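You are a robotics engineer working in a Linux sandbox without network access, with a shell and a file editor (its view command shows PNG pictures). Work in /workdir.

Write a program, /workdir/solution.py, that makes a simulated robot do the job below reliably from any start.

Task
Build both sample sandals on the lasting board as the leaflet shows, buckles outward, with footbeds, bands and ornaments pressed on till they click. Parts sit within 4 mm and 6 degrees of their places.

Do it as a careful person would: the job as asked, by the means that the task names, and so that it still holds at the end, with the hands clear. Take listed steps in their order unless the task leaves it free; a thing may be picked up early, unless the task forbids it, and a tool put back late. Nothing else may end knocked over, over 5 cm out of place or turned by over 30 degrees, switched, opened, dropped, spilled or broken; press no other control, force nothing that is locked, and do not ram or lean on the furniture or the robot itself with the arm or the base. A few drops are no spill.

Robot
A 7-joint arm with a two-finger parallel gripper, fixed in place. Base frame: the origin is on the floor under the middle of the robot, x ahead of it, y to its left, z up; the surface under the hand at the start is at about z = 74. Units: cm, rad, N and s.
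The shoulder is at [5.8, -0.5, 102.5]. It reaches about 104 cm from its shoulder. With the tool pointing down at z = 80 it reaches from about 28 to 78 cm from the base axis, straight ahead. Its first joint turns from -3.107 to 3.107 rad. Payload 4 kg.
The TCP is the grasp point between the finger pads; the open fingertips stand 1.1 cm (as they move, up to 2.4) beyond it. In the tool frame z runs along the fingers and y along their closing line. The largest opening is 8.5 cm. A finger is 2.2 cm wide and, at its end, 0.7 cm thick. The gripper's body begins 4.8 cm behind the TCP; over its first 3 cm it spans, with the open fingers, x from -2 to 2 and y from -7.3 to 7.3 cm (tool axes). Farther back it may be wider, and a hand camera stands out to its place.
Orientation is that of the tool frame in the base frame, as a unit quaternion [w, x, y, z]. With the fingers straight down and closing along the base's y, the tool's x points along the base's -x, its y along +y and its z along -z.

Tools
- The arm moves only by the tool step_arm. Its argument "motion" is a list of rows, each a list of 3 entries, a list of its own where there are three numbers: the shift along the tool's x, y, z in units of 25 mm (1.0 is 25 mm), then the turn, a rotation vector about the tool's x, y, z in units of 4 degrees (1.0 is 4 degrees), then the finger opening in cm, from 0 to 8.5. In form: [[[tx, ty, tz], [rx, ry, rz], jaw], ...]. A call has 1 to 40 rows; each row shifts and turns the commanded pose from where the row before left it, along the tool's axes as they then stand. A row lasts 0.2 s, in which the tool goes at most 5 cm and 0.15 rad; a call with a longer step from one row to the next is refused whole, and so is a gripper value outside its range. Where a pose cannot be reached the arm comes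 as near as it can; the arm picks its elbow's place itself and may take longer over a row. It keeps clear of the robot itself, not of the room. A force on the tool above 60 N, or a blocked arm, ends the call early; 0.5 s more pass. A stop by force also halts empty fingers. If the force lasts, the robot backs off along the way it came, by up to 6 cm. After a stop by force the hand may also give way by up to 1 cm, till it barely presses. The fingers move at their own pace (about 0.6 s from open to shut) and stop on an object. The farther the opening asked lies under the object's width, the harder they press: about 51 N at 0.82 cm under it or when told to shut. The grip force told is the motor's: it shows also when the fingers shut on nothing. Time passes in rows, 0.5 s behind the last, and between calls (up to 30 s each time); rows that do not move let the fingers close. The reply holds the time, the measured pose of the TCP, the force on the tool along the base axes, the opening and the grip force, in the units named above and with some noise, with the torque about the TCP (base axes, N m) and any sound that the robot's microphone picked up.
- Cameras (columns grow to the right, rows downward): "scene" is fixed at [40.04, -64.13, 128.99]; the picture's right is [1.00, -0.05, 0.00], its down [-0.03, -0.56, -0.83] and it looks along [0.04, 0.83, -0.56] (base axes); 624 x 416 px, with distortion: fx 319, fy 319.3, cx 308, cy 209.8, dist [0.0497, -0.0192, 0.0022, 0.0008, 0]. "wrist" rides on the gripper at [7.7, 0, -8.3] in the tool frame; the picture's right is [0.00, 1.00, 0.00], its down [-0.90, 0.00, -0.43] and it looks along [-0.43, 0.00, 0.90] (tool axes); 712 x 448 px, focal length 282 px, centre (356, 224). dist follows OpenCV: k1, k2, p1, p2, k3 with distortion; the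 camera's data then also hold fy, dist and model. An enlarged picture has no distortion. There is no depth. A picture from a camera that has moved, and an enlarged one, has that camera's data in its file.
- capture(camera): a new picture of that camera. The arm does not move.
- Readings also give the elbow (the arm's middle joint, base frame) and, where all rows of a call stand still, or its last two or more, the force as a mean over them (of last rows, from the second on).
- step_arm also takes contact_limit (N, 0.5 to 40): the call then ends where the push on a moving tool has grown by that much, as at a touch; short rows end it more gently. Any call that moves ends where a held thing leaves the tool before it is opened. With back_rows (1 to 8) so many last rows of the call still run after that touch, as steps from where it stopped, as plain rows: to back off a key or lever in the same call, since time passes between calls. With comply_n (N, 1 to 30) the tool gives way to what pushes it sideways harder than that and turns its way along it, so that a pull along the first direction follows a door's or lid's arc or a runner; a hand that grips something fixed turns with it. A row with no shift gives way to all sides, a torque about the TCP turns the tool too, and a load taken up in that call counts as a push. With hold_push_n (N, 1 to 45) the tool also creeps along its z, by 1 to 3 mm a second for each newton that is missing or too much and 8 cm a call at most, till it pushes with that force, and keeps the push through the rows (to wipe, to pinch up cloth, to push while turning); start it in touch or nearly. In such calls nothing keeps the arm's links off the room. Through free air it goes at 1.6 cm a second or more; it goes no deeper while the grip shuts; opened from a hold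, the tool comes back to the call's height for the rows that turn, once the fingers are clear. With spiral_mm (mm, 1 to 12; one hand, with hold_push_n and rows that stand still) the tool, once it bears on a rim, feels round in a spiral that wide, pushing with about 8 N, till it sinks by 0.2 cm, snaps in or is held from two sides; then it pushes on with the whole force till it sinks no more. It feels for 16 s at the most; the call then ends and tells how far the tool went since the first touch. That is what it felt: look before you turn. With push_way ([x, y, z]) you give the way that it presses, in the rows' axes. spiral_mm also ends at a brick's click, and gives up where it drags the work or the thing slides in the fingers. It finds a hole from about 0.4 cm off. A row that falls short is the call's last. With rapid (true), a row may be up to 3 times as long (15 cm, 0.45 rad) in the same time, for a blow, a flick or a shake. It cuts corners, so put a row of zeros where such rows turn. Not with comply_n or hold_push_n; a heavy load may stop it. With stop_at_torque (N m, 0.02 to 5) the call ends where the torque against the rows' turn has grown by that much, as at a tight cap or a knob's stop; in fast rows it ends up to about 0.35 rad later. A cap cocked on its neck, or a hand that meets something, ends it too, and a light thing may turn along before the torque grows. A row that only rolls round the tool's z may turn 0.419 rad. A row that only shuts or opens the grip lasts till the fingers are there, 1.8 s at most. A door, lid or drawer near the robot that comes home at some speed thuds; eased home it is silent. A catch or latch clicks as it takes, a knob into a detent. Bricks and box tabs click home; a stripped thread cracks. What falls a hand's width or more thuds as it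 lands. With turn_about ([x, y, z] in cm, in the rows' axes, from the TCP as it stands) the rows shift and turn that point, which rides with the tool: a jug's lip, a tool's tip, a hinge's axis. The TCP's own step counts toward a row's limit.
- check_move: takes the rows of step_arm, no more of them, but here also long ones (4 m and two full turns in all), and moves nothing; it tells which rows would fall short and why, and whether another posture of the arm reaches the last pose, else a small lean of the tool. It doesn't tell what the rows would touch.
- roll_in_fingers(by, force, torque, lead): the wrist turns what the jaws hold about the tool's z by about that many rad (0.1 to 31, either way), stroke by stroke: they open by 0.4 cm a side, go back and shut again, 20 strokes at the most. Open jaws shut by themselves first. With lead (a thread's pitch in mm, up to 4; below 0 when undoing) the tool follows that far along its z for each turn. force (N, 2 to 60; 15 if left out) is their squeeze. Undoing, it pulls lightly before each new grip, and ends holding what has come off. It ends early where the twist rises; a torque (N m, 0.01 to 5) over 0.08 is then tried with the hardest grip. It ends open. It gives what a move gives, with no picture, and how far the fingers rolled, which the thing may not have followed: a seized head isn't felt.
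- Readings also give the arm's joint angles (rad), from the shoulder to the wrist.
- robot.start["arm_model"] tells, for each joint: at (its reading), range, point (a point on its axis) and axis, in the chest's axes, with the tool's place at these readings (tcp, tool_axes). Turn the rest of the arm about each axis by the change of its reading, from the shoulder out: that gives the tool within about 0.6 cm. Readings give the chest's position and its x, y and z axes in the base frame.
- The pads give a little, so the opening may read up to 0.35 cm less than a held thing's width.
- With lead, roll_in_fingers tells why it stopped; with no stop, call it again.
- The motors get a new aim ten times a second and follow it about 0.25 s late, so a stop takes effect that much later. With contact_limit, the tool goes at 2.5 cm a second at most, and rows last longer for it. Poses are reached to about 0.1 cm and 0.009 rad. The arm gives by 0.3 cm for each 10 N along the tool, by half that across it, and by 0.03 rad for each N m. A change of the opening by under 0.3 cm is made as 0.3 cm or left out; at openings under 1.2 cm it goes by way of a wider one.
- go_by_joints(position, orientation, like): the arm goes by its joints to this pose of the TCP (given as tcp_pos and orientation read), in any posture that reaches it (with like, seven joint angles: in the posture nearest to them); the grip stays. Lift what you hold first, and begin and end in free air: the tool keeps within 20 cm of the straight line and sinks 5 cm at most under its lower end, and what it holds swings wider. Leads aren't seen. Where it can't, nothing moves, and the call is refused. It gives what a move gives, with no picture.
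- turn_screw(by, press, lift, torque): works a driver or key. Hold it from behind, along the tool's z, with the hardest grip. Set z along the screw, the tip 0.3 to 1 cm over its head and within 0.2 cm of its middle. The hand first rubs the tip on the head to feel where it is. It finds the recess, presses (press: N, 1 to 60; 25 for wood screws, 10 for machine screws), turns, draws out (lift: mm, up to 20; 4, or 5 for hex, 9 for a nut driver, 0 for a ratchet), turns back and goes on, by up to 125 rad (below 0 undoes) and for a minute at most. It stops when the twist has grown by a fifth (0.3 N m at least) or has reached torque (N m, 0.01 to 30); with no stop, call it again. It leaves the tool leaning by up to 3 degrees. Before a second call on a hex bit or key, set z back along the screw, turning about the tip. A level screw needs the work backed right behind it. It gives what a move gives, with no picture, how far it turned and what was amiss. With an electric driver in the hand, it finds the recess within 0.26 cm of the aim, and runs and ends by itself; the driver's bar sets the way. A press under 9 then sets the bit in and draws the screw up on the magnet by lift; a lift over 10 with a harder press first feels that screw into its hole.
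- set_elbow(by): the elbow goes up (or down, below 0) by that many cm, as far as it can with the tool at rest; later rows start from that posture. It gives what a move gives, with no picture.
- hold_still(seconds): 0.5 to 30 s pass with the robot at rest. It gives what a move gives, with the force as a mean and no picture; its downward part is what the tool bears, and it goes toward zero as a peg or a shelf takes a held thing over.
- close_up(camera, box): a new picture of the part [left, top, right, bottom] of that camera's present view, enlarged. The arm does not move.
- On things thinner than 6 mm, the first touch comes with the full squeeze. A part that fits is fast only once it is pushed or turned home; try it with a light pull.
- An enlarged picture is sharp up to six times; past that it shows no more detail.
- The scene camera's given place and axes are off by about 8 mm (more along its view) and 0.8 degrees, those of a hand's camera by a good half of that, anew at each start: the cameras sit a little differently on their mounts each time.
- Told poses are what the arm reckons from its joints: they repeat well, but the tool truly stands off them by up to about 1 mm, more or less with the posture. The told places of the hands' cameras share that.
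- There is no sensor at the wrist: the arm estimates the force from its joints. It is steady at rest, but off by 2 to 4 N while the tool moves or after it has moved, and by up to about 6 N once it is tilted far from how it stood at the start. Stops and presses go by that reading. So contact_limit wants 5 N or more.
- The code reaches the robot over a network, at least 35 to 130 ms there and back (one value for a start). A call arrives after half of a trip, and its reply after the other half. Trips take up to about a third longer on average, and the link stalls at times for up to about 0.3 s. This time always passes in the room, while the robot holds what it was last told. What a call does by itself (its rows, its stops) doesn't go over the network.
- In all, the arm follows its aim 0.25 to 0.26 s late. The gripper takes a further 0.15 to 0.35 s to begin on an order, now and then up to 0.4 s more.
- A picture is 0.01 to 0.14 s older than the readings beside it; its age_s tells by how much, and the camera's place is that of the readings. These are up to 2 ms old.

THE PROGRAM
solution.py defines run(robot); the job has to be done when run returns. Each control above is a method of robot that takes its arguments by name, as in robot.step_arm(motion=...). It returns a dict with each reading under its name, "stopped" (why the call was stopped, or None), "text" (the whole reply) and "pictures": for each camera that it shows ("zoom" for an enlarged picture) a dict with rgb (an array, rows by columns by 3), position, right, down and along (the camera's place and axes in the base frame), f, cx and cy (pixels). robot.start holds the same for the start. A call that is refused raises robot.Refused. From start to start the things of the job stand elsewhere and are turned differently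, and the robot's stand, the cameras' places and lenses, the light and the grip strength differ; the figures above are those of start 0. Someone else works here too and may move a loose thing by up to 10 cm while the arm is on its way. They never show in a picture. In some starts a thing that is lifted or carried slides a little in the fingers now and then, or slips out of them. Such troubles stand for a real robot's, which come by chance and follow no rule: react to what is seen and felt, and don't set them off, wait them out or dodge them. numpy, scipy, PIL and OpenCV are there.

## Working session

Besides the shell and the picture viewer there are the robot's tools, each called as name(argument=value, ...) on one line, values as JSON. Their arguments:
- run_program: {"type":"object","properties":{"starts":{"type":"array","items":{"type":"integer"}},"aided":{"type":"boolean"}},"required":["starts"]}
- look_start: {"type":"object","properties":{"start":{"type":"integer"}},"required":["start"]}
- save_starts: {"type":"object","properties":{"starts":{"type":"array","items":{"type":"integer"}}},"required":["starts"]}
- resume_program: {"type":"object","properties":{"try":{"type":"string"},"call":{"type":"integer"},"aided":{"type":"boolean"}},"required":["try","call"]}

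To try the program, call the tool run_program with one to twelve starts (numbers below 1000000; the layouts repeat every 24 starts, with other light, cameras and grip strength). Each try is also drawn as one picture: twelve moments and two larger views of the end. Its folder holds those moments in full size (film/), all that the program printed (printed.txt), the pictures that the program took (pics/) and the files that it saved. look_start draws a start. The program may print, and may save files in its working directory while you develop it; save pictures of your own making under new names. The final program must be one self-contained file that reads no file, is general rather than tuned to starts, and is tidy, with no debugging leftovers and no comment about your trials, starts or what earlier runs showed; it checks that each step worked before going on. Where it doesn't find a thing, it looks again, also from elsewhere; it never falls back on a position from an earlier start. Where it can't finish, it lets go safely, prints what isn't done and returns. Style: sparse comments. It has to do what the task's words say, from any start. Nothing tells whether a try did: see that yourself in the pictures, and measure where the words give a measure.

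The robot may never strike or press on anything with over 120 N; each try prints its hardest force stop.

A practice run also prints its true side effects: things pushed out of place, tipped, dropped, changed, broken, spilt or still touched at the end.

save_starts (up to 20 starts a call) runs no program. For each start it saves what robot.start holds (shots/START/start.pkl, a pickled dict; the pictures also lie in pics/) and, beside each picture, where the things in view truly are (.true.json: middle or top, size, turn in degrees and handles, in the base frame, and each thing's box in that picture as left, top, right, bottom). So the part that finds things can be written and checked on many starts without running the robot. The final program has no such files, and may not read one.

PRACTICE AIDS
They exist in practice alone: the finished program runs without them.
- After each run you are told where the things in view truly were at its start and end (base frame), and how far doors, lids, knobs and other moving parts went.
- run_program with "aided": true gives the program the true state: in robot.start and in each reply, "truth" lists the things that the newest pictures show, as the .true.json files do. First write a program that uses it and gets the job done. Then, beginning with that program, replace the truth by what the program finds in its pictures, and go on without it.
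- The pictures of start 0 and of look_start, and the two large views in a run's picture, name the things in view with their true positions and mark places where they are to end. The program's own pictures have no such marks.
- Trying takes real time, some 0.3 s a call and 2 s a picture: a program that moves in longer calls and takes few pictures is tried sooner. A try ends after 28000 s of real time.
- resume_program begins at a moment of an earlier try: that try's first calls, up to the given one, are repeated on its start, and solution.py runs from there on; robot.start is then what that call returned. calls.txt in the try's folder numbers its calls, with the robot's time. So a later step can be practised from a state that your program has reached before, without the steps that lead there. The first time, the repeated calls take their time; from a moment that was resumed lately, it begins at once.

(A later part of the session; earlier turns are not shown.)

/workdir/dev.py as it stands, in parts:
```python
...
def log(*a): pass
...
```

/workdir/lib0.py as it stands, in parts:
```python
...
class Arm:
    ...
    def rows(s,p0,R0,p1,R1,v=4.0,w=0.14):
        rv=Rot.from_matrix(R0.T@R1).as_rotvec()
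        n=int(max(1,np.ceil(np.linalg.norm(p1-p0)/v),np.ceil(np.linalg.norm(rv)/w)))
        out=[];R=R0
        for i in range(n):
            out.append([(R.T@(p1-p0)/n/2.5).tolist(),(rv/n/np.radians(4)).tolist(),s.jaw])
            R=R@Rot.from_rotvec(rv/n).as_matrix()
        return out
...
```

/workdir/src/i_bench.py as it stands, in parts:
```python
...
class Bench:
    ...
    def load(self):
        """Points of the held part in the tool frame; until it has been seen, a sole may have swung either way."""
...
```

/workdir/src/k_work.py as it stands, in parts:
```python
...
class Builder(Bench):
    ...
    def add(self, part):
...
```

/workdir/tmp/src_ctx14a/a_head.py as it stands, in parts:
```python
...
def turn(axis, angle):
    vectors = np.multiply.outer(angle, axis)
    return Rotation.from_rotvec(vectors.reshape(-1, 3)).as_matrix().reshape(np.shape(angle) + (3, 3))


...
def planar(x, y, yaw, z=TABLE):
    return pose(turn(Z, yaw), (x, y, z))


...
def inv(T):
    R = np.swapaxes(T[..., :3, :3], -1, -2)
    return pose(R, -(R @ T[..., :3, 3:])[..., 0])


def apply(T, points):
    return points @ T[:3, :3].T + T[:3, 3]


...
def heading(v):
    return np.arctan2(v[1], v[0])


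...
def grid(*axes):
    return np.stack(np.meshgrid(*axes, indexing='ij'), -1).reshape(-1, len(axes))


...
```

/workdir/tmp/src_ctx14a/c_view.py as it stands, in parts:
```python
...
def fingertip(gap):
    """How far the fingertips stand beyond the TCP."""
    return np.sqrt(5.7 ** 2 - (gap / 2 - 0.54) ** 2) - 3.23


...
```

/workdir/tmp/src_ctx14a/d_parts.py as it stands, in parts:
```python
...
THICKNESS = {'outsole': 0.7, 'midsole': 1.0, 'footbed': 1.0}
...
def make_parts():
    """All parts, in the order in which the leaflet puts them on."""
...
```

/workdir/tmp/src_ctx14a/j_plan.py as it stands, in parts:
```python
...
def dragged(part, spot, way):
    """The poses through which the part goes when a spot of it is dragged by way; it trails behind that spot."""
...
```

run_program(starts=[560,561,562,563,564,565,566,567,568,569,570,571])

```text
start 560: the program ran to its end; ended at 966 s after 529 calls; force stops 0; side effects: none; picture: runs/067_start560/film.png
truly, at the start (base frame, cm): left outsole middle [69.3, 4.9, 75.1], turned 88.0 degrees; left midsole middle [68.4, 50.0, 74.5], turned 92.0 degrees; right outsole middle [67.5, 40.1, 75.1], turned 92.0 degrees; right midsole middle [65.8, -5.7, 74.5], turned 93.0 degrees; left footbed middle [67.8, -15.7, 74.5], turned 90.0 degrees; toe band middle [52.1, 6.4, 75.0], turned 147.0 degrees; flower ornament middle [49.5, 24.1, 74.5], turned 9.0 degrees; buckle band middle [41.9, 60.0, 75.0], turned 6.0 degrees; instep band middle [68.6, -30.3, 75.1], turned 52.0 degrees; concho ornament middle [50.3, 14.0, 74.5], turned 77.0 degrees; right footbed middle [63.8, 63.4, 74.5], turned 85.0 degrees; toe band middle [46.6, 48.8, 75.0], turned 178.0 degrees; flower ornament middle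 [51.3, 30.4, 74.5], turned 89.0 degrees; buckle band middle [43.3, -4.2, 75.0], turned -135.0 degrees; instep band middle [35.1, 49.1, 75.1], turned -84.0 degrees; concho ornament middle [52.9, 46.9, 74.5], turned -62.0 degrees
truly, at the end (base frame, cm): left outsole middle [67.2, 17.8, 76.7], turned 90.0 degrees; left midsole middle [67.1, 17.8, 76.9], turned 90.0 degrees; right outsole middle [67.1, 28.3, 76.7], turned 90.0 degrees; right midsole middle [67.0, 28.3, 76.9], turned 90.0 degrees; left footbed middle [67.2, 17.8, 78.0], turned 90.0 degrees; toe band middle [60.5, 18.0, 79.8], turned 90.0 degrees; flower ornament middle [60.5, 18.0, 81.8], turned 0.0 degrees; buckle band middle [64.4, 17.7, 80.1], turned 90.0 degrees; instep band middle [68.3, 17.7, 80.8], turned 90.0 degrees; concho ornament middle [68.3, 17.7, 83.8], turned 122.0 degrees; right footbed middle [67.1, 28.3, 78.0], turned 90.0 degrees; toe band middle [60.4, 28.1, 79.8], turned 90.0 degrees; flower ornament middle [60.4, 28.1, 81.8], turned 90.0 degrees; buckle band middle [64.3, 28.5, 80.1], turned 90.0 degrees; instep band middle [68.2, 28.5, 80.8], turned 90.0 degrees; concho ornament middle [68.2, 28.5, 83.8], turned -32.0 degrees
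right footbed: the arm stopped in row 5: the held thing left the tool; the commanded pose is now the measured one
Both sandals are built.

start 561: the program ran to its end; ended at 831 s after 450 calls; force stops 0; side effects: none; picture: runs/067_start561/film.png
truly, at the start (base frame, cm): left outsole middle [72.1, -5.2, 75.1], turned 92.0 degrees; left midsole middle [63.7, 41.6, 74.5], turned 94.0 degrees; right outsole middle [73.1, 30.9, 75.1], turned 93.0 degrees; right midsole middle [69.1, -15.8, 74.5], turned 86.0 degrees; left footbed middle [61.1, -39.5, 74.5], turned -97.0 degrees; toe band middle [53.8, -4.4, 75.0], turned -67.0 degrees; flower ornament middle [56.1, 28.9, 74.5], turned 77.0 degrees; buckle band middle [40.6, 46.9, 75.0], turned -95.0 degrees; instep band middle [73.5, -25.9, 75.1], turned -12.0 degrees; concho ornament middle [51.2, 2.4, 74.5], turned -94.0 degrees; right footbed middle [73.8, 60.8, 74.5], turned 30.0 degrees; toe band middle [48.3, 49.3, 75.0], turned -88.0 degrees; flower ornament middle [50.2, 18.9, 74.5], turned 112.0 degrees; buckle band middle [50.9, -13.8, 75.0], turned -174.0 degrees; instep band middle [50.4, 57.3, 75.1], turned 1.0 degrees; concho ornament middle [51.1, 33.3, 74.5], turned -172.0 degrees
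truly, at the end (base frame, cm): left outsole middle [67.1, 7.8, 76.7], turned 90.0 degrees; left midsole middle [67.1, 7.7, 76.9], turned 90.0 degrees; right outsole middle [67.2, 18.2, 76.7], turned 90.0 degrees; right midsole middle [67.1, 18.2, 76.9], turned 90.0 degrees; left footbed middle [67.1, 7.8, 78.0], turned 91.0 degrees; toe band middle [60.5, 7.9, 79.8], turned 91.0 degrees; flower ornament middle [60.5, 7.9, 81.8], turned 46.0 degrees; buckle band middle [64.4, 7.6, 80.1], turned 90.0 degrees; instep band middle [68.3, 7.6, 80.8], turned 91.0 degrees; concho ornament middle [68.3, 7.6, 83.8], turned -124.0 degrees; right footbed middle [67.2, 18.2, 78.0], turned 90.0 degrees; toe band middle [60.5, 18.1, 79.8], turned 90.0 degrees; flower ornament middle [60.5, 18.1, 81.8], turned 90.0 degrees; buckle band middle [64.4, 18.4, 80.1], turned 90.0 degrees; instep band middle [68.3, 18.4, 80.8], turned 90.0 degrees; concho ornament middle [68.3, 18.4, 83.8], turned -172.0 degrees
Both sandals are built.

start 562: the program ran to its end; ended at 932 s after 513 calls; force stops 0; side effects: none; picture: runs/067_start562/film.png
truly, at the start (base frame, cm): left outsole middle [67.5, -0.9, 75.1], turned 91.0 degrees; left midsole middle [70.9, 48.9, 74.5], turned 110.0 degrees; right outsole middle [70.0, 34.8, 75.1], turned 87.0 degrees; right midsole middle [70.4, -14.2, 74.5], turned 89.0 degrees; left footbed middle [77.6, -29.7, 74.5], turned 79.0 degrees; toe band middle [51.4, -4.9, 75.0], turned -15.0 degrees; flower ornament middle [51.0, 13.3, 74.5], turned 99.0 degrees; buckle band middle [44.9, 50.2, 75.0], turned -167.0 degrees; instep band middle [55.8, -24.4, 75.1], turned -101.0 degrees; concho ornament middle [50.6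, -13.5, 74.5], turned -180.0 degrees; right footbed middle [58.0, 67.6, 74.5], turned -59.0 degrees; toe band middle [54.2, 36.4, 75.0], turned -79.0 degrees; flower ornament middle [50.3, 1.5, 74.5], turned 73.0 degrees; buckle band middle [42.4, -7.2, 75.0], turned -152.0 degrees; instep band middle [52.9, 46.2, 75.1], turned -172.0 degrees; concho ornament middle [50.2, 25.2, 74.5], turned 89.0 degrees
truly, at the end (base frame, cm): left outsole middle [67.1, 12.7, 76.7], turned 90.0 degrees; left midsole middle [67.2, 12.7, 76.9], turned 90.0 degrees; right outsole middle [67.2, 23.3, 76.7], turned 90.0 degrees; right midsole middle [67.2, 23.4, 76.9], turned 90.0 degrees; left footbed middle [67.1, 12.7, 78.0], turned 90.0 degrees; toe band middle [60.5, 12.9, 79.8], turned 90.0 degrees; flower ornament middle [60.5, 12.9, 81.8], turned 90.0 degrees; buckle band middle [64.4, 12.6, 80.1], turned 90.0 degrees; instep band middle [68.3, 12.6, 80.8], turned 90.0 degrees; concho ornament middle [68.3, 12.6, 83.8], turned -176.0 degrees; right footbed middle [67.2, 23.3, 78.0], turned 90.0 degrees; toe band middle [60.5, 23.1, 79.8], turned 90.0 degrees; flower ornament middle [60.5, 23.1, 81.8], turned 45.0 degrees; buckle band middle [64.4, 23.5, 80.1], turned 90.0 degrees; instep band middle [68.3, 23.5, 80.8], turned 90.0 degrees; concho ornament middle [68.3, 23.5, 83.8], turned 123.0 degrees
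left midsole: the arm stopped in row 5: the held thing left the tool; the commanded pose is now the measured one
left toe band: the arm stopped on its way: the held thing left the tool; the commanded pose is now the measured one
Both sandals are built.

start 563: the program ran to its end; ended at 947 s after 512 calls; force stops 0; side effects: none; picture: runs/067_start563/film.png
truly, at the start (base frame, cm): left outsole middle [70.3, -0.2, 75.1], turned 92.0 degrees; left midsole middle [66.8, 46.8, 74.5], turned 93.0 degrees; right outsole middle [73.3, 36.9, 75.1], turned 91.0 degrees; right midsole middle [70.3, -10.3, 74.5], turned 89.0 degrees; left footbed middle [70.8, -27.3, 74.5], turned 143.0 degrees; toe band middle [44.3, -9.0, 75.0], turned 75.0 degrees; flower ornament middle [50.1, 29.0, 74.5], turned 92.0 degrees; buckle band middle [53.8, 56.9, 75.0], turned -175.0 degrees; instep band middle [53.6, -25.4, 75.1], turned -152.0 degrees; concho ornament middle [51.2, 9.8, 74.5], turned 172.0 degrees; right footbed middle [71.8, 59.8, 74.5], turned -107.0 degrees; toe band middle [50.5, 35.1, 76.0], turned 105.0 degrees; flower ornament middle [55.0, 3.7, 74.5], turned -33.0 degrees; buckle band middle [52.9, -13.1, 75.0], turned 70.0 degrees; instep band middle [39.5, 52.0, 75.1], turned 175.0 degrees; concho ornament middle [45.7, 47.0, 74.5], turned 21.0 degrees
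truly, at the end (base frame, cm): left outsole middle [67.2, 12.8, 76.7], turned 90.0 degrees; left midsole middle [67.2, 12.8, 76.9], turned 90.0 degrees; right outsole middle [67.1, 23.3, 76.7], turned 90.0 degrees; right midsole middle [67.1, 23.4, 76.9], turned 90.0 degrees; left footbed middle [67.2, 12.8, 78.0], turned 90.0 degrees; toe band middle [60.5, 13.1, 79.8], turned 90.0 degrees; flower ornament middle [60.5, 13.1, 81.8], turned 90.0 degrees; buckle band middle [64.4, 12.7, 80.1], turned 90.0 degrees; instep band middle [68.3, 12.7, 80.8], turned 90.0 degrees; concho ornament middle [68.3, 12.7, 83.8], turned 140.0 degrees; right footbed middle [67.1, 23.3, 78.0], turned 89.0 degrees; toe band middle [60.5, 23.2, 79.8], turned 90.0 degrees; flower ornament middle [60.5, 23.2, 81.8], turned -90.0 degrees; buckle band middle [64.4, 23.5, 80.1], turned 89.0 degrees; instep band middle [68.3, 23.5, 80.8], turned 89.0 degrees; concho ornament middle [68.3, 23.5, 83.8], turned 22.0 degrees
right instep band: something lies where it was to be put down
Both sandals are built.

start 564: the program ran to its end; ended at 891 s after 502 calls; force stops 0; side effects: none; picture: runs/067_start564/film.png
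truly, at the start (base frame, cm): left outsole middle [61.8, 6.6, 75.1], turned 91.0 degrees; left midsole middle [62.5, 51.5, 74.5], turned 89.0 degrees; right outsole middle [64.5, 40.7, 75.1], turned 85.0 degrees; right midsole middle [63.8, -3.8, 74.5], turned 85.0 degrees; left footbed middle [66.3, -22.1, 74.5], turned -118.0 degrees; toe band middle [47.5, 6.3, 76.0], turned 89.0 degrees; flower ornament middle [45.1, 26.0, 74.5], turned 103.0 degrees; buckle band middle [44.9, 55.4, 75.0], turned -60.0 degrees; instep band middle [46.5, -3.6, 75.1], turned -142.0 degrees; concho ornament middle [46.9, 39.6, 74.5], turned -87.0 degrees; right footbed middle [64.5, 61.9, 74.5], turned 87.0 degrees; toe band middle [46.1, 47.2, 75.0], turned -4.0 degrees; flower ornament middle [45.2, 13.7, 74.5], turned 53.0 degrees; buckle band middle [38.9, -3.3, 75.0], turned -90.0 degrees; instep band middle [58.9, 74.2, 75.1], turned 10.0 degrees; concho ornament middle [46.2, 34.9, 74.5], turned 77.0 degrees
truly, at the end (base frame, cm): left outsole middle [62.1, 17.9, 76.7], turned 90.0 degrees; left midsole middle [62.1, 17.8, 76.9], turned 90.0 degrees; right outsole middle [62.1, 28.3, 76.7], turned 90.0 degrees; right midsole middle [62.2, 28.4, 76.9], turned 90.0 degrees; left footbed middle [62.1, 17.9, 78.0], turned 90.0 degrees; toe band middle [55.5, 18.1, 79.8], turned 90.0 degrees; flower ornament middle [55.5, 18.1, 81.8], turned 90.0 degrees; buckle band middle [59.3, 17.7, 80.1], turned 90.0 degrees; instep band middle [63.3, 17.7, 80.8], turned 90.0 degrees; concho ornament middle [63.3, 17.7, 83.8], turned -97.0 degrees; right footbed middle [62.1, 28.3, 78.0], turned 90.0 degrees; toe band middle [55.5, 28.2, 79.8], turned 90.0 degrees; flower ornament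 middle [55.5, 28.2, 81.8], turned 45.0 degrees; buckle band middle [59.4, 28.5, 80.1], turned 90.0 degrees; instep band middle [63.3, 28.5, 80.8], turned 90.0 degrees; concho ornament middle [63.3, 28.5, 83.8], turned 46.0 degrees
right instep band: it is not where it was
Both sandals are built.

start 565: the program ran to its end; ended at 1164 s after 597 calls; force stops 0; side effects: none; picture: runs/067_start565/film.png
truly, at the start (base frame, cm): left outsole middle [69.3, -4.6, 75.1], turned 95.0 degrees; left midsole middle [67.5, 41.5, 74.5], turned 89.0 degrees; right outsole middle [68.5, 31.3, 75.1], turned 94.0 degrees; right midsole middle [72.8, -15.5, 74.5], turned -95.0 degrees; left footbed middle [78.6, -32.2, 74.5], turned -124.0 degrees; toe band middle [42.2, -14.2, 75.0], turned 117.0 degrees; flower ornament middle [50.8, 8.6, 74.5], turned -109.0 degrees; buckle band middle [39.0, 50.8, 75.0], turned -176.0 degrees; instep band middle [58.4, -38.0, 75.1], turned 31.0 degrees; concho ornament middle [52.2, -11.6, 74.5], turned -20.0 degrees; right footbed middle [67.9, 58.9, 74.5], turned -157.0 degrees; toe band middle [41.0, 39.2, 75.0], turned -51.0 degrees; flower ornament middle [52.3, -3.3, 74.5], turned 6.0 degrees; buckle band middle [54.7, -25.9, 75.0], turned -124.0 degrees; instep band middle [51.8, 43.3, 75.1], turned 131.0 degrees; concho ornament middle [52.1, 30.1, 74.5], turned 84.0 degrees
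truly, at the end (base frame, cm): left outsole middle [67.2, 7.7, 76.7], turned 90.0 degrees; left midsole middle [67.2, 7.7, 76.9], turned 91.0 degrees; right outsole middle [67.2, 18.3, 76.7], turned 90.0 degrees; right midsole middle [67.1, 18.3, 76.9], turned 90.0 degrees; left footbed middle [67.2, 7.7, 78.0], turned 90.0 degrees; toe band middle [60.5, 8.0, 79.8], turned 90.0 degrees; flower ornament middle [60.5, 8.0, 81.8], turned -135.0 degrees; buckle band middle [64.4, 7.6, 80.1], turned 90.0 degrees; instep band middle [68.3, 7.6, 80.8], turned 90.0 degrees; concho ornament middle [68.3, 7.6, 83.8], turned -36.0 degrees; right footbed middle [67.2, 18.3, 78.0], turned 90.0 degrees; toe band middle [60.5, 18.1, 79.8], turned 89.0 degrees; flower ornament middle [60.5, 18.1, 81.8], turned 0.0 degrees; buckle band middle [64.4, 18.5, 80.1], turned 89.0 degrees; instep band middle [68.3, 18.5, 80.8], turned 90.0 degrees; concho ornament middle [68.3, 18.5, 83.8], turned 53.0 degrees
right midsole: the arm stopped in row 5: the held thing left the tool; the commanded pose is now the measured one
right footbed: it cannot be put on as it is held
left instep band: the arm stopped in row 4: the held thing left the tool; the commanded pose is now the measured one
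right buckle band: it is not where it was
Both sandals are built.

start 566: the program ran to its end; ended at 875 s after 482 calls; force stops 0; side effects: none; picture: runs/067_start566/film.png
truly, at the start (base frame, cm): left outsole middle [68.0, -4.4, 75.1], turned 93.0 degrees; left midsole middle [70.4, 41.8, 74.5], turned 92.0 degrees; right outsole middle [72.5, 31.4, 75.1], turned 88.0 degrees; right midsole middle [71.0, -17.2, 74.5], turned 91.0 degrees; left footbed middle [78.9, -34.2, 74.5], turned -125.0 degrees; toe band middle [46.3, -11.4, 75.0], turned -11.0 degrees; flower ornament middle [54.7, 39.0, 74.5], turned 175.0 degrees; buckle band middle [54.6, 29.8, 75.0], turned 98.0 degrees; instep band middle [61.9, -32.2, 75.1], turned -87.0 degrees; concho ornament middle [49.7, 1.3, 74.5], turned 14.0 degrees; right footbed middle [72.6, 58.0, 74.5], turned -134.0 degrees; toe band middle [55.0, 51.3, 75.0], turned -166.0 degrees; flower ornament middle [51.0, 12.1, 74.5], turned 108.0 degrees; buckle band middle [54.8, -16.0, 75.0], turned -10.0 degrees; instep band middle [42.6, 49.1, 75.1], turned -90.0 degrees; concho ornament middle [49.8, 20.0, 74.5], turned 84.0 degrees
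truly, at the end (base frame, cm): left outsole middle [67.2, 7.8, 76.7], turned 90.0 degrees; left midsole middle [67.2, 7.8, 76.9], turned 90.0 degrees; right outsole middle [67.1, 18.3, 76.7], turned 90.0 degrees; right midsole middle [67.1, 18.4, 76.9], turned 90.0 degrees; left footbed middle [67.2, 7.8, 78.0], turned 90.0 degrees; toe band middle [60.5, 8.1, 79.8], turned 90.0 degrees; flower ornament middle [60.5, 8.1, 81.8], turned 135.0 degrees; buckle band middle [64.4, 7.7, 80.1], turned 90.0 degrees; instep band middle [68.3, 7.7, 80.8], turned 90.0 degrees; concho ornament middle [68.3, 7.7, 83.8], turned -27.0 degrees; right footbed middle [67.1, 18.3, 78.0], turned 90.0 degrees; toe band middle [60.5, 18.1, 79.8], turned 90.0 degrees; flower ornament middle [60.5, 18.1, 81.8], turned 90.0 degrees; buckle band middle [64.4, 18.5, 80.1], turned 90.0 degrees; instep band middle [68.3, 18.5, 80.8], turned 90.0 degrees; concho ornament middle [68.3, 18.5, 83.8], turned 98.0 degrees
Both sandals are built.

start 567: the program ran to its end; ended at 921 s after 492 calls; force stops 0; side effects: none; picture: runs/067_start567/film.png
truly, at the start (base frame, cm): left outsole middle [73.0, 0.6, 75.1], turned 90.0 degrees; left midsole middle [75.3, 44.8, 74.5], turned 87.0 degrees; right outsole middle [68.2, 34.2, 75.1], turned 88.0 degrees; right midsole middle [68.7, -10.0, 74.5], turned 88.0 degrees; left footbed middle [71.8, -23.4, 74.5], turned -95.0 degrees; toe band middle [52.2, -9.0, 75.0], turned -156.0 degrees; flower ornament middle [49.7, 26.4, 74.5], turned -11.0 degrees; buckle band middle [57.0, 48.1, 75.0], turned 63.0 degrees; instep band middle [55.0, -22.5, 75.1], turned 62.0 degrees; concho ornament middle [56.4, 0.6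, 74.5], turned 124.0 degrees; right footbed middle [44.4, 64.3, 74.5], turned -113.0 degrees; toe band middle [53.2, 36.4, 75.0], turned 42.0 degrees; flower ornament middle [49.5, 12.1, 74.5], turned 76.0 degrees; buckle band middle [42.7, -9.1, 75.0], turned -165.0 degrees; instep band middle [67.1, 60.4, 75.1], turned 118.0 degrees; concho ornament middle [50.9, 43.4, 74.5], turned -123.0 degrees
truly, at the end (base frame, cm): left outsole middle [67.2, 12.8, 76.7], turned 90.0 degrees; left midsole middle [67.2, 12.8, 76.9], turned 90.0 degrees; right outsole middle [67.1, 23.3, 76.7], turned 90.0 degrees; right midsole middle [67.1, 23.3, 76.9], turned 90.0 degrees; left footbed middle [67.2, 12.8, 78.0], turned 90.0 degrees; toe band middle [60.5, 13.1, 79.8], turned -90.0 degrees; flower ornament middle [60.5, 13.1, 81.8], turned 0.0 degrees; buckle band middle [64.4, 12.7, 80.1], turned 90.0 degrees; instep band middle [68.3, 12.6, 80.8], turned -90.0 degrees; concho ornament middle [68.3, 12.6, 83.8], turned 159.0 degrees; right footbed middle [67.1, 23.3, 78.0], turned 90.0 degrees; toe band middle [60.5, 23.1, 79.8], turned 90.0 degrees; flower ornament middle [60.5, 23.1, 81.8], turned 90.0 degrees; buckle band middle [64.4, 23.4, 80.1], turned 90.0 degrees; instep band middle [68.3, 23.4, 80.8], turned 90.0 degrees; concho ornament middle [68.3, 23.4, 83.8], turned -149.0 degrees
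Both sandals are built.

start 568: the program ran to its end; ended at 1021 s after 569 calls; force stops 0; side effects: none; picture: runs/067_start568/film.png
truly, at the start (base frame, cm): left outsole middle [65.0, 10.6, 75.1], turned 97.0 degrees; left midsole middle [65.1, 61.4, 74.5], turned 92.0 degrees; right outsole middle [69.5, 45.9, 75.1], turned -87.0 degrees; right midsole middle [63.8, -0.7, 74.5], turned 85.0 degrees; left footbed middle [65.9, -19.1, 74.5], turned 180.0 degrees; toe band middle [37.4, 3.2, 75.0], turned 165.0 degrees; flower ornament middle [48.5, 51.8, 74.5], turned -35.0 degrees; buckle band middle [41.3, 61.5, 75.0], turned 39.0 degrees; instep band middle [54.2, -14.5, 75.1], turned 99.0 degrees; concho ornament middle [50.0, 8.5, 74.5], turned -176.0 degrees; right footbed middle [52.4, 73.9, 74.5], turned 81.0 degrees; toe band middle [50.6, 42.8, 75.0], turned 158.0 degrees; flower ornament middle [47.1, 2.3, 74.5], turned 38.0 degrees; buckle band middle [46.2, -7.5, 75.0], turned -104.0 degrees; instep band middle [28.3, 65.6, 75.1], turned -167.0 degrees; concho ornament middle [55.2, 47.4, 74.5], turned -21.0 degrees
truly, at the end (base frame, cm): left outsole middle [62.2, 22.7, 76.7], turned 90.0 degrees; left midsole middle [62.1, 22.7, 76.9], turned 90.0 degrees; right outsole middle [62.1, 33.2, 76.7], turned 90.0 degrees; right midsole middle [62.2, 33.2, 76.9], turned 90.0 degrees; left footbed middle [62.2, 22.7, 78.0], turned 90.0 degrees; toe band middle [55.5, 23.0, 79.8], turned 90.0 degrees; flower ornament middle [55.5, 23.0, 81.8], turned -45.0 degrees; buckle band middle [59.4, 22.6, 80.1], turned 90.0 degrees; instep band middle [63.3, 22.6, 80.8], turned -90.0 degrees; concho ornament middle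 [63.3, 22.6, 83.8], turned 168.0 degrees; right footbed middle [62.1, 33.2, 78.0], turned 90.0 degrees; toe band middle [55.5, 33.0, 79.8], turned 90.0 degrees; flower ornament middle [55.5, 33.0, 81.8], turned 0.0 degrees; buckle band middle [59.3, 33.4, 80.1], turned 90.0 degrees; instep band middle [63.3, 33.3, 80.8], turned 90.0 degrees; concho ornament middle [63.3, 33.3, 83.8], turned -31.0 degrees
Both sandals are built.

start 569: the program ran to its end; ended at 986 s after 537 calls; force stops 0; side effects: none; picture: runs/067_start569/film.png
truly, at the start (base frame, cm): left outsole middle [71.3, 5.5, 75.1], turned 91.0 degrees; left midsole middle [70.2, 50.5, 74.5], turned 92.0 degrees; right outsole middle [72.5, 40.3, 75.1], turned -90.0 degrees; right midsole middle [67.9, -5.0, 74.5], turned 85.0 degrees; left footbed middle [66.1, -23.2, 74.5], turned 18.0 degrees; toe band middle [51.7, -1.5, 75.0], turned -148.0 degrees; flower ornament middle [50.1, 31.5, 74.5], turned 119.0 degrees; buckle band middle [35.0, 51.0, 75.0], turned 61.0 degrees; instep band middle [53.8, -22.6, 75.1], turned 60.0 degrees; concho ornament middle [57.0, 5.3, 74.5], turned -144.0 degrees; right footbed middle [64.3, 65.5, 74.5], turned 101.0 degrees; toe band middle [55.7, 42.4, 75.0], turned -175.0 degrees; flower ornament middle [50.9, 24.4, 74.5], turned 106.0 degrees; buckle band middle [42.1, -3.8, 75.0], turned -23.0 degrees; instep band middle [36.4, 66.9, 75.1], turned 23.0 degrees; concho ornament middle [51.8, 52.3, 74.5], turned 140.0 degrees
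truly, at the end (base frame, cm): left outsole middle [67.1, 17.8, 76.7], turned 90.0 degrees; left midsole middle [67.2, 17.9, 76.9], turned 90.0 degrees; right outsole middle [67.0, 28.2, 76.7], turned 89.0 degrees; right midsole middle [67.0, 28.2, 76.9], turned 89.0 degrees; left footbed middle [67.1, 17.8, 78.0], turned 90.0 degrees; toe band middle [60.5, 18.1, 79.8], turned 90.0 degrees; flower ornament middle [60.5, 18.1, 81.8], turned 90.0 degrees; buckle band middle [64.4, 17.7, 80.1], turned 90.0 degrees; instep band middle [68.3, 17.7, 80.8], turned -90.0 degrees; concho ornament middle [68.3, 17.7, 83.8], turned -100.0 degrees; right footbed middle [67.0, 28.2, 78.0], turned 90.0 degrees; toe band middle [60.4, 28.1, 79.8], turned 90.0 degrees; flower ornament middle [60.4, 28.1, 81.8], turned 90.0 degrees; buckle band middle [64.3, 28.4, 80.1], turned 90.0 degrees; instep band middle [68.2, 28.4, 80.8], turned 89.0 degrees; concho ornament middle [68.2, 28.4, 83.8], turned 99.0 degrees
left footbed: the fingers came down on something
Both sandals are built.

start 570: the program ran to its end; ended at 1220 s after 612 calls; force stops 0; side effects: none; picture: runs/067_start570/film.png
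truly, at the start (base frame, cm): left outsole middle [73.9, 10.7, 75.1], turned 95.0 degrees; left midsole middle [72.8, 55.7, 74.5], turned 91.0 degrees; right outsole middle [73.6, 46.5, 75.1], turned 90.0 degrees; right midsole middle [72.8, 0.4, 74.5], turned 87.0 degrees; left footbed middle [71.5, -21.6, 74.5], turned -45.0 degrees; toe band middle [55.5, 16.6, 76.0], turned 90.0 degrees; flower ornament middle [54.8, 29.2, 74.5], turned 0.0 degrees; buckle band middle [41.6, 60.1, 75.0], turned -43.0 degrees; instep band middle [48.8, 1.8, 75.1], turned 68.0 degrees; concho ornament middle [57.4, -14.7, 74.5], turned -124.0 degrees; right footbed middle [64.3, 69.7, 74.5], turned -72.0 degrees; toe band middle [56.8, 56.4, 75.0], turned 117.0 degrees; flower ornament middle [55.0, 25.0, 74.5], turned 92.0 degrees; buckle band middle [69.9, -7.8, 75.0], turned -172.0 degrees; instep band middle [56.8, 47.8, 75.1], turned -3.0 degrees; concho ornament middle [55.6, 42.4, 74.5], turned -176.0 degrees
truly, at the end (base frame, cm): left outsole middle [72.1, 22.8, 76.7], turned 90.0 degrees; left midsole middle [72.2, 22.8, 76.9], turned 90.0 degrees; right outsole middle [72.2, 33.3, 76.7], turned 90.0 degrees; right midsole middle [72.1, 33.3, 76.9], turned 90.0 degrees; left footbed middle [72.1, 22.8, 78.0], turned 90.0 degrees; toe band middle [65.5, 23.0, 79.8], turned 90.0 degrees; flower ornament middle [65.5, 23.0, 81.8], turned 0.0 degrees; buckle band middle [69.3, 22.6, 80.1], turned 90.0 degrees; instep band middle [73.3, 22.6, 80.8], turned 90.0 degrees; concho ornament middle [73.3, 22.6, 83.8], turned -139.0 degrees; right footbed middle [72.2, 33.3, 78.0], turned 90.0 degrees; toe band middle [65.5, 33.1, 79.8], turned 90.0 degrees; flower ornament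 middle [65.5, 33.1, 81.8], turned 90.0 degrees; buckle band middle [69.4, 33.4, 80.1], turned 90.0 degrees; instep band middle [73.3, 33.5, 80.8], turned 90.0 degrees; concho ornament middle [73.3, 33.5, 83.8], turned 152.0 degrees
left outsole: the fingers missed it
left outsole: it cannot be put on as it is held
right outsole: it cannot be put on as it is held
left buckle band: the arm stopped in row 1: the held thing left the tool; the commanded pose is now the measured one
Both sandals are built.

start 571: the program ran to its end; ended at 796 s after 453 calls; force stops 0; side effects: none; picture: runs/067_start571/film.png
truly, at the start (base frame, cm): left outsole middle [64.9, 5.7, 75.1], turned 97.0 degrees; left midsole middle [63.9, 51.6, 74.5], turned 90.0 degrees; right outsole middle [65.3, 40.4, 75.1], turned 83.0 degrees; right midsole middle [62.5, -5.5, 74.5], turned 89.0 degrees; left footbed middle [64.0, -15.0, 74.5], turned 89.0 degrees; toe band middle [47.8, 3.5, 76.0], turned 102.0 degrees; flower ornament middle [45.6, 30.5, 74.5], turned -170.0 degrees; buckle band middle [43.8, 54.4, 75.0], turned 103.0 degrees; instep band middle [50.1, -24.9, 75.1], turned 144.0 degrees; concho ornament middle [45.2, 13.6, 74.5], turned 31.0 degrees; right footbed middle [60.1, 68.2, 74.5], turned 35.0 degrees; toe band middle [47.2, 39.6, 75.0], turned -109.0 degrees; flower ornament middle [35.6, -3.6, 74.5], turned 32.0 degrees; buckle band middle [48.8, -6.0, 75.0], turned 93.0 degrees; instep band middle [35.4, 65.4, 75.1], turned -132.0 degrees; concho ornament middle [31.4, 51.6, 74.5], turned 60.0 degrees
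truly, at the end (base frame, cm): left outsole middle [62.0, 17.7, 76.7], turned 91.0 degrees; left midsole middle [62.1, 17.7, 76.9], turned 91.0 degrees; right outsole middle [62.1, 28.3, 76.7], turned 89.0 degrees; right midsole middle [62.0, 28.2, 76.9], turned 89.0 degrees; left footbed middle [62.0, 17.7, 78.0], turned 91.0 degrees; toe band middle [55.4, 17.9, 79.8], turned 91.0 degrees; flower ornament middle [55.4, 17.9, 81.8], turned -179.0 degrees; buckle band middle [59.3, 17.5, 80.1], turned 90.0 degrees; instep band middle [63.2, 17.6, 80.8], turned 91.0 degrees; concho ornament middle [63.2, 17.6, 83.8], turned -9.0 degrees; right footbed middle [62.1, 28.3, 78.0], turned 89.0 degrees; toe band middle [55.5, 28.2, 79.8], turned 89.0 degrees; flower ornament middle [55.5, 28.2, 81.8], turned 44.0 degrees; buckle band middle [59.3, 28.5, 80.1], turned 89.0 degrees; instep band middle [63.3, 28.4, 80.8], turned 89.0 degrees; concho ornament middle [63.3, 28.4, 83.8], turned -1.0 degrees
Both sandals are built.
```

```bash
cd /workdir; grep -B2 -A4 "lowered" runs/067_*/log.txt | grep "lowered\|miss\|touched" | cut -c1-110; grep "identify\|drag\|put down\|shove\|TROUBLE\|advance" runs/067_start563/log.txt | cut -c1-140 | head -44; python3 - <<'E'
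import glob,pickle,numpy as np
c=pickle.load(open('/workdir/runs/067_start563/cks.pkl','rb')); d=pickle.loads(c[min(c)]); print([None if T is None else T[:2,3].round(1).tolist() for T in d['poses']])
E
```

```text
runs/067_start560/log.txt:[148] lowered [-0.01  0.01  0.13]
runs/067_start560/log.txt-[462] touched [-0.02 -0.02  0.21]
runs/067_start560/log.txt:[463] lowered [-0.01 -0.02 -0.02]
runs/067_start562/log.txt:[159] lowered [ 0.18 -0.01  0.1 ]
runs/067_start563/log.txt:[136] lowered [0.04 0.03 0.1 ]
runs/067_start565/log.txt:[200] lowered [ 0.08 -0.01  0.13]
runs/067_start567/log.txt:[148] lowered [-0.01  0.    0.11]
runs/067_start568/log.txt:[217] lowered [-0.03  0.03  0.11]
runs/067_start571/log.txt:[178] lowered [0.05 0.07 0.13]
[21] identify left instep band (55.00,-27.94,75.10 y28.3 t90.0) 0.99
[23] identify right buckle band (50.76,-12.27,75.00 y70.2 t90.0) 0.94
[25] identify left toe band (42.32,-8.46,75.00 y-104.9 t90.0) 0.97
[27] identify right flower (54.99,3.75,74.00 y101.9 t0.0) 1.0
[29] identify left concho (51.10,9.82,74.00 y90.6 t0.0) 0.99
[31] identify left flower (50.02,29.02,74.00 y92.5 t0.0) 1.0
[33] identify right toe band (50.44,35.13,74.00 y105.5 t0.0) 0.93
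[35] identify right concho (45.54,46.97,74.00 y100.4 t0.0) 0.82
[37] identify right instep band (39.17,48.99,75.10 y-5.4 t90.0) 0.91
[39] identify left buckle band (53.92,54.63,75.00 y5.3 t90.0) 0.99
[39] advance left outsole (70.21,-0.17,74.00 y92.1 t0.0) direct 0.96 here 0.48 final 0.48
[58] advance right outsole (73.12,36.97,74.00 y91.4 t0.0) direct 1.63 here 0.75 final 0.48
[77] advance left midsole (66.66,46.80,74.00 y93.4 t0.0) direct 0.92 here 0.4 final 0.13
[96] advance right midsole (70.15,-10.27,74.00 y88.9 t0.0) direct 0.26 here 0.13 final 0.13
[115] advance left footbed (70.71,-27.28,74.00 y142.9 t0.0) direct 0.46 here 0.25 final 0.13
[139] advance right footbed (71.81,59.84,74.00 y-107.2 t0.0) direct inf here inf final 0.13
[139] drag (78.04,57.19,77.57 y-51.6 t138.0) [-14.   0.   0.]
[154] advance right footbed (57.89,59.85,74.00 y-108.9 t0.0) direct inf here inf final 0.13
[154] drag (58.17,60.17,77.67 y-40.9 t165.0) [  2.4 -13.8   0. ]
[167] advance right footbed (60.09,47.00,74.00 y-106.7 t0.0) direct 0.35 here 0.16 final 0.13
[190] advance left instep band (55.00,-27.94,75.10 y28.3 t90.0) direct inf here 0.0 final 0.0
[197] put down (63.87,-18.13,75.10 y135.0 t90.0)
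[204] advance left instep band (63.87,-18.13,75.10 y135.0 t90.0) direct 2.16 here 0.0 final 0.0
[227] advance right instep band (39.17,48.99,75.10 y-5.4 t90.0) direct inf here 0.0 final 0.0
[236] put down (54.68,48.55,75.10 y165.0 t90.0)
[241] TROUBLE something lies where it was to be put down
[253] identify right toe band (50.41,35.10,74.00 y105.4 t0.0) 0.97
[255] identify left buckle band (50.27,42.41,75.00 y-25.9 t90.0) 0.91
[257] identify right concho (45.60,46.85,74.00 y88.9 t0.0) 0.72
[259] identify right instep band (39.16,48.93,75.10 y-5.8 t90.0) 0.99
[259] advance right instep band (39.16,48.93,75.10 y-5.8 t90.0) direct inf here 0.0 final 0.0
[266] put down (50.55,55.32,75.10 y75.0 t90.0)
[273] advance right instep band (50.55,55.32,75.10 y75.0 t90.0) direct 2.11 here 0.0 final 0.0
[297] advance left buckle band (50.27,42.41,75.00 y-25.9 t90.0) direct inf here 0.0 final 0.0
[305] put down (58.07,45.44,75.00 y75.0 t90.0)
[312] advance left buckle band (58.07,45.44,75.00 y75.0 t90.0) direct 2.19 here 0.0 final 0.0
[334] advance right buckle band (50.76,-12.27,75.00 y70.2 t90.0) direct 4.11 here 0.0 final 0.0
[342] put down (60.00,-14.00,74.00 y150.0 t0.0)
[349] advance right buckle band (60.00,-14.00,74.00 y150.0 t0.0) direct 0.0 here 0.0 final 0.0
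[372] advance left toe band (42.32,-8.46,75.00 y-104.9 t90.0) direct inf here 1.8 final 0.0
[380] put down (60.83,-10.57,75.00 y150.0 t90.0)
[386] advance left toe band (60.83,-10.57,75.00 y150.0 t90.0) direct 2.53 here 0.0 final 0.0
[408] advance right toe band (50.41,35.10,74.00 y105.4 t0.0) direct 0.0 here 0.0 final 0.0
[429] advance left concho (51.10,9.82,74.00 y90.6 t0.0) direct 0.0 here 0.0 final 0.0
[[70.2, -0.2], [73.1, 37.0], [66.7, 46.8], [70.2, -10.3], [70.7, -27.3], [71.8, 59.8], [55.0, -27.9], [39.2, 49.0], [53.9, 54.6], [50.8, -12.3], [42.3, -8.5], [50.4, 35.1], [51.1, 9.8], [45.5, 47.0], [50.0, 29.0], [55.0, 3.8]]
```

```bash
cd /workdir; cat > tmp/dg.py <<'E'
exec(open('dev.py').read())
import re
P={p.name:p for p in make_parts()}; rows=[]
num=r'(-?[\d.]+)'
for f in sorted(glob.glob('runs/0[56][0-9]_*/log.txt')):
    L=[l for l in open(f) if re.match(r'\[\d+\] (advance|drag|TROUBLE)',l)]
    for a,d,b in zip(L,L[1:],L[2:]):
        ma,mb=(re.match(rf'\[\d+\] advance (.*?) \({num},{num},{num} y{num} t',x) for x in (a,b)); md=re.match(rf'\[\d+\] drag \({num},{num},{num} y{num} t{num}\) \[(.*?)\]',d)
        if not(ma and mb and md) or ma[1]!=mb[1] or P[ma[1]].kind not in THICKNESS: continue
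        p=P[ma[1]]; A,B=(planar(float(m[2]),float(m[3]),np.radians(float(m[5])-90)) for m in (ma,mb)); p.pose=A
        way=np.array(md[6].split(),float); tool=np.array([float(md[1]),float(md[2])])
        spots=apply(A,grid((-7.2,0,4.5),(0,),p.top[2:])); err=[np.linalg.norm((apply(B@inv(A),s)-s-way)[:2])+0.3*np.linalg.norm(s[:2]-tool) for s in spots]
        lean=180-float(md[5]); ax=turn(Z,np.radians(float(md[4])+90))@X
        k=int(np.argmin([min(np.linalg.norm(s[:2]-tool-sg*ax[:2]*(fingertip(.8)*np.sin(np.radians(lean))-1.1*np.cos(np.radians(lean))*(lean>0))) for sg in (1,-1)) for s in spots])); s=spots[k]
        C=dragged(p,s,way)[-1]; ang=lambda T:(np.degrees(heading(T[:,0])-heading(A[:,0]))+180)%360-180
        mid=apply(A,p.shape.points.mean(0)); an=(np.degrees(heading(s-mid)-heading(way))+180)%360-180
        rows.append((k,p.kind,round(an),round(np.linalg.norm(way)),round(lean),round(ang(C)),round(ang(B)),round(float(np.linalg.norm((apply(B@inv(A),s)-s-way)[:2])),1),f.split('/')[1]))
seen=set()
for r in sorted(rows,key=lambda r:(r[0],abs(r[2]))):
    key=r[:4]
    if r[0]!=1 and (r[0],r[2]//8,r[3]) not in seen: print(*r)
    seen.add((r[0],r[2]//8,r[3]))
M=[r for r in rows if r[0]==1]; print(len(rows),'middle',len(M),np.percentile([abs(r[6]) for r in M],[50,90,100]),np.percentile([r[7] for r in M],[50,90,100]))
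E
python3 tmp/dg.py
```

```text
0 footbed -9 14 21 8 0 0.1 055_start305
0 footbed 25 14 24 -23 0 0.6 058_start534
0 midsole -38 5 15 19 0 0.1 062_start544
0 footbed 39 9 9 -29 -2 0.1 057_start518
0 footbed 42 9 9 -31 0 0.1 067_start566
0 footbed -49 9 27 36 2 0.1 057_start520
0 footbed -50 14 27 44 6 0.2 056_start505
0 footbed 53 14 15 -47 -12 0.5 056_start515
0 midsole -58 5 15 27 9 0.0 057_start520
0 midsole -62 14 24 52 27 0.3 056_start504
0 midsole -67 9 30 46 4 0.2 055_start334
0 footbed -74 14 18 64 26 0.4 062_start548
0 midsole -79 5 15 34 10 0.3 060_start1000
0 footbed -81 5 24 38 21 0.6 057_start524
0 footbed -82 9 18 58 30 0.2 057_start516
0 footbed 83 9 9 -59 -23 0.8 057_start525
0 footbed -83 14 18 71 24 0.4 062_start540
0 footbed -89 9 24 62 28 0.9 067_start568
0 footbed 96 14 33 -82 -66 1.7 062_start542
0 footbed -100 9 24 68 29 0.5 066_start552
0 midsole -117 5 18 39 21 0.6 062_start546
0 footbed -119 14 57 98 14 0.5 056_start513
0 footbed -123 14 33 100 25 0.9 056_start504
0 footbed -124 9 15 75 13 0.2 056_start512
0 footbed -134 9 27 75 23 0.6 066_start552
0 footbed -138 5 33 38 0 0.1 055_start334
0 footbed 144 14 30 -106 -1 0.2 057_start525
0 footbed -144 14 45 106 18 0.3 058_start528
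0 footbed -146 5 9 33 3 0.0 055_start373
0 footbed 163 14 42 -89 -1 0.4 056_start515
0 footbed -164 14 48 87 1 0.2 056_start504
0 footbed 165 5 30 -17 0 0.1 062_start541
2 footbed 11 14 21 -10 0 0.1 054_start58
2 footbed 25 9 12 -20 -1 0.1 057_start518
2 footbed 29 5 0 -17 0 0.1 057_start525
2 footbed -40 9 9 32 4 0.3 058_start533
2 footbed -42 9 9 34 8 0.1 066_start555
2 footbed 43 9 9 -34 -13 0.5 057_start525
2 footbed 44 5 0 -26 0 0.0 057_start518
2 footbed -49 9 9 40 5 0.1 058_start531
2 footbed 50 5 0 -29 -4 0.1 058_start530
2 midsole -62 5 45 39 5 0.6 067_start570
2 footbed 63 5 6 -36 -11 0.4 057_start523
2 footbed 64 5 0 -36 -16 0.8 062_start542
2 footbed 65 14 27 -60 17 0.3 057_start523
2 footbed -66 14 33 61 29 0.9 057_start525
2 footbed -66 9 33 52 30 0.0 060_start1005
2 footbed -73 5 6 41 18 0.5 056_start509
2 footbed -74 14 24 67 28 0.9 056_start507
2 footbed 74 14 18 -68 2 0.1 056_start513
2 footbed 77 5 0 -42 -10 0.7 060_start1005
2 footbed -84 5 9 45 3 0.3 055_start373
2 footbed 90 5 0 -47 -15 1.0 057_start525
2 footbed -91 14 27 82 41 1.3 058_start531
2 footbed -110 14 24 98 57 0.8 056_start509
2 footbed -111 5 27 51 17 0.4 056_start507
2 footbed -114 14 21 101 56 0.9 056_start506
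2 midsole 114 9 24 -90 1 0.6 058_start531
2 footbed 122 14 21 -107 -38 0.6 056_start504
2 footbed -132 5 36 49 -9 0.3 066_start552
2 midsole -139 5 36 55 -1 0.2 054_start306
2 footbed -155 9 39 75 1 0.1 066_start552
2 midsole -158 5 33 38 0 0.1 057_start520
2 footbed -165 9 33 56 1 0.2 056_start512
2 footbed -170 9 33 42 0 0.1 067_start568
182 middle 35 [10.  45.2 57. ] [0.7  1.36 2.3 ]
```

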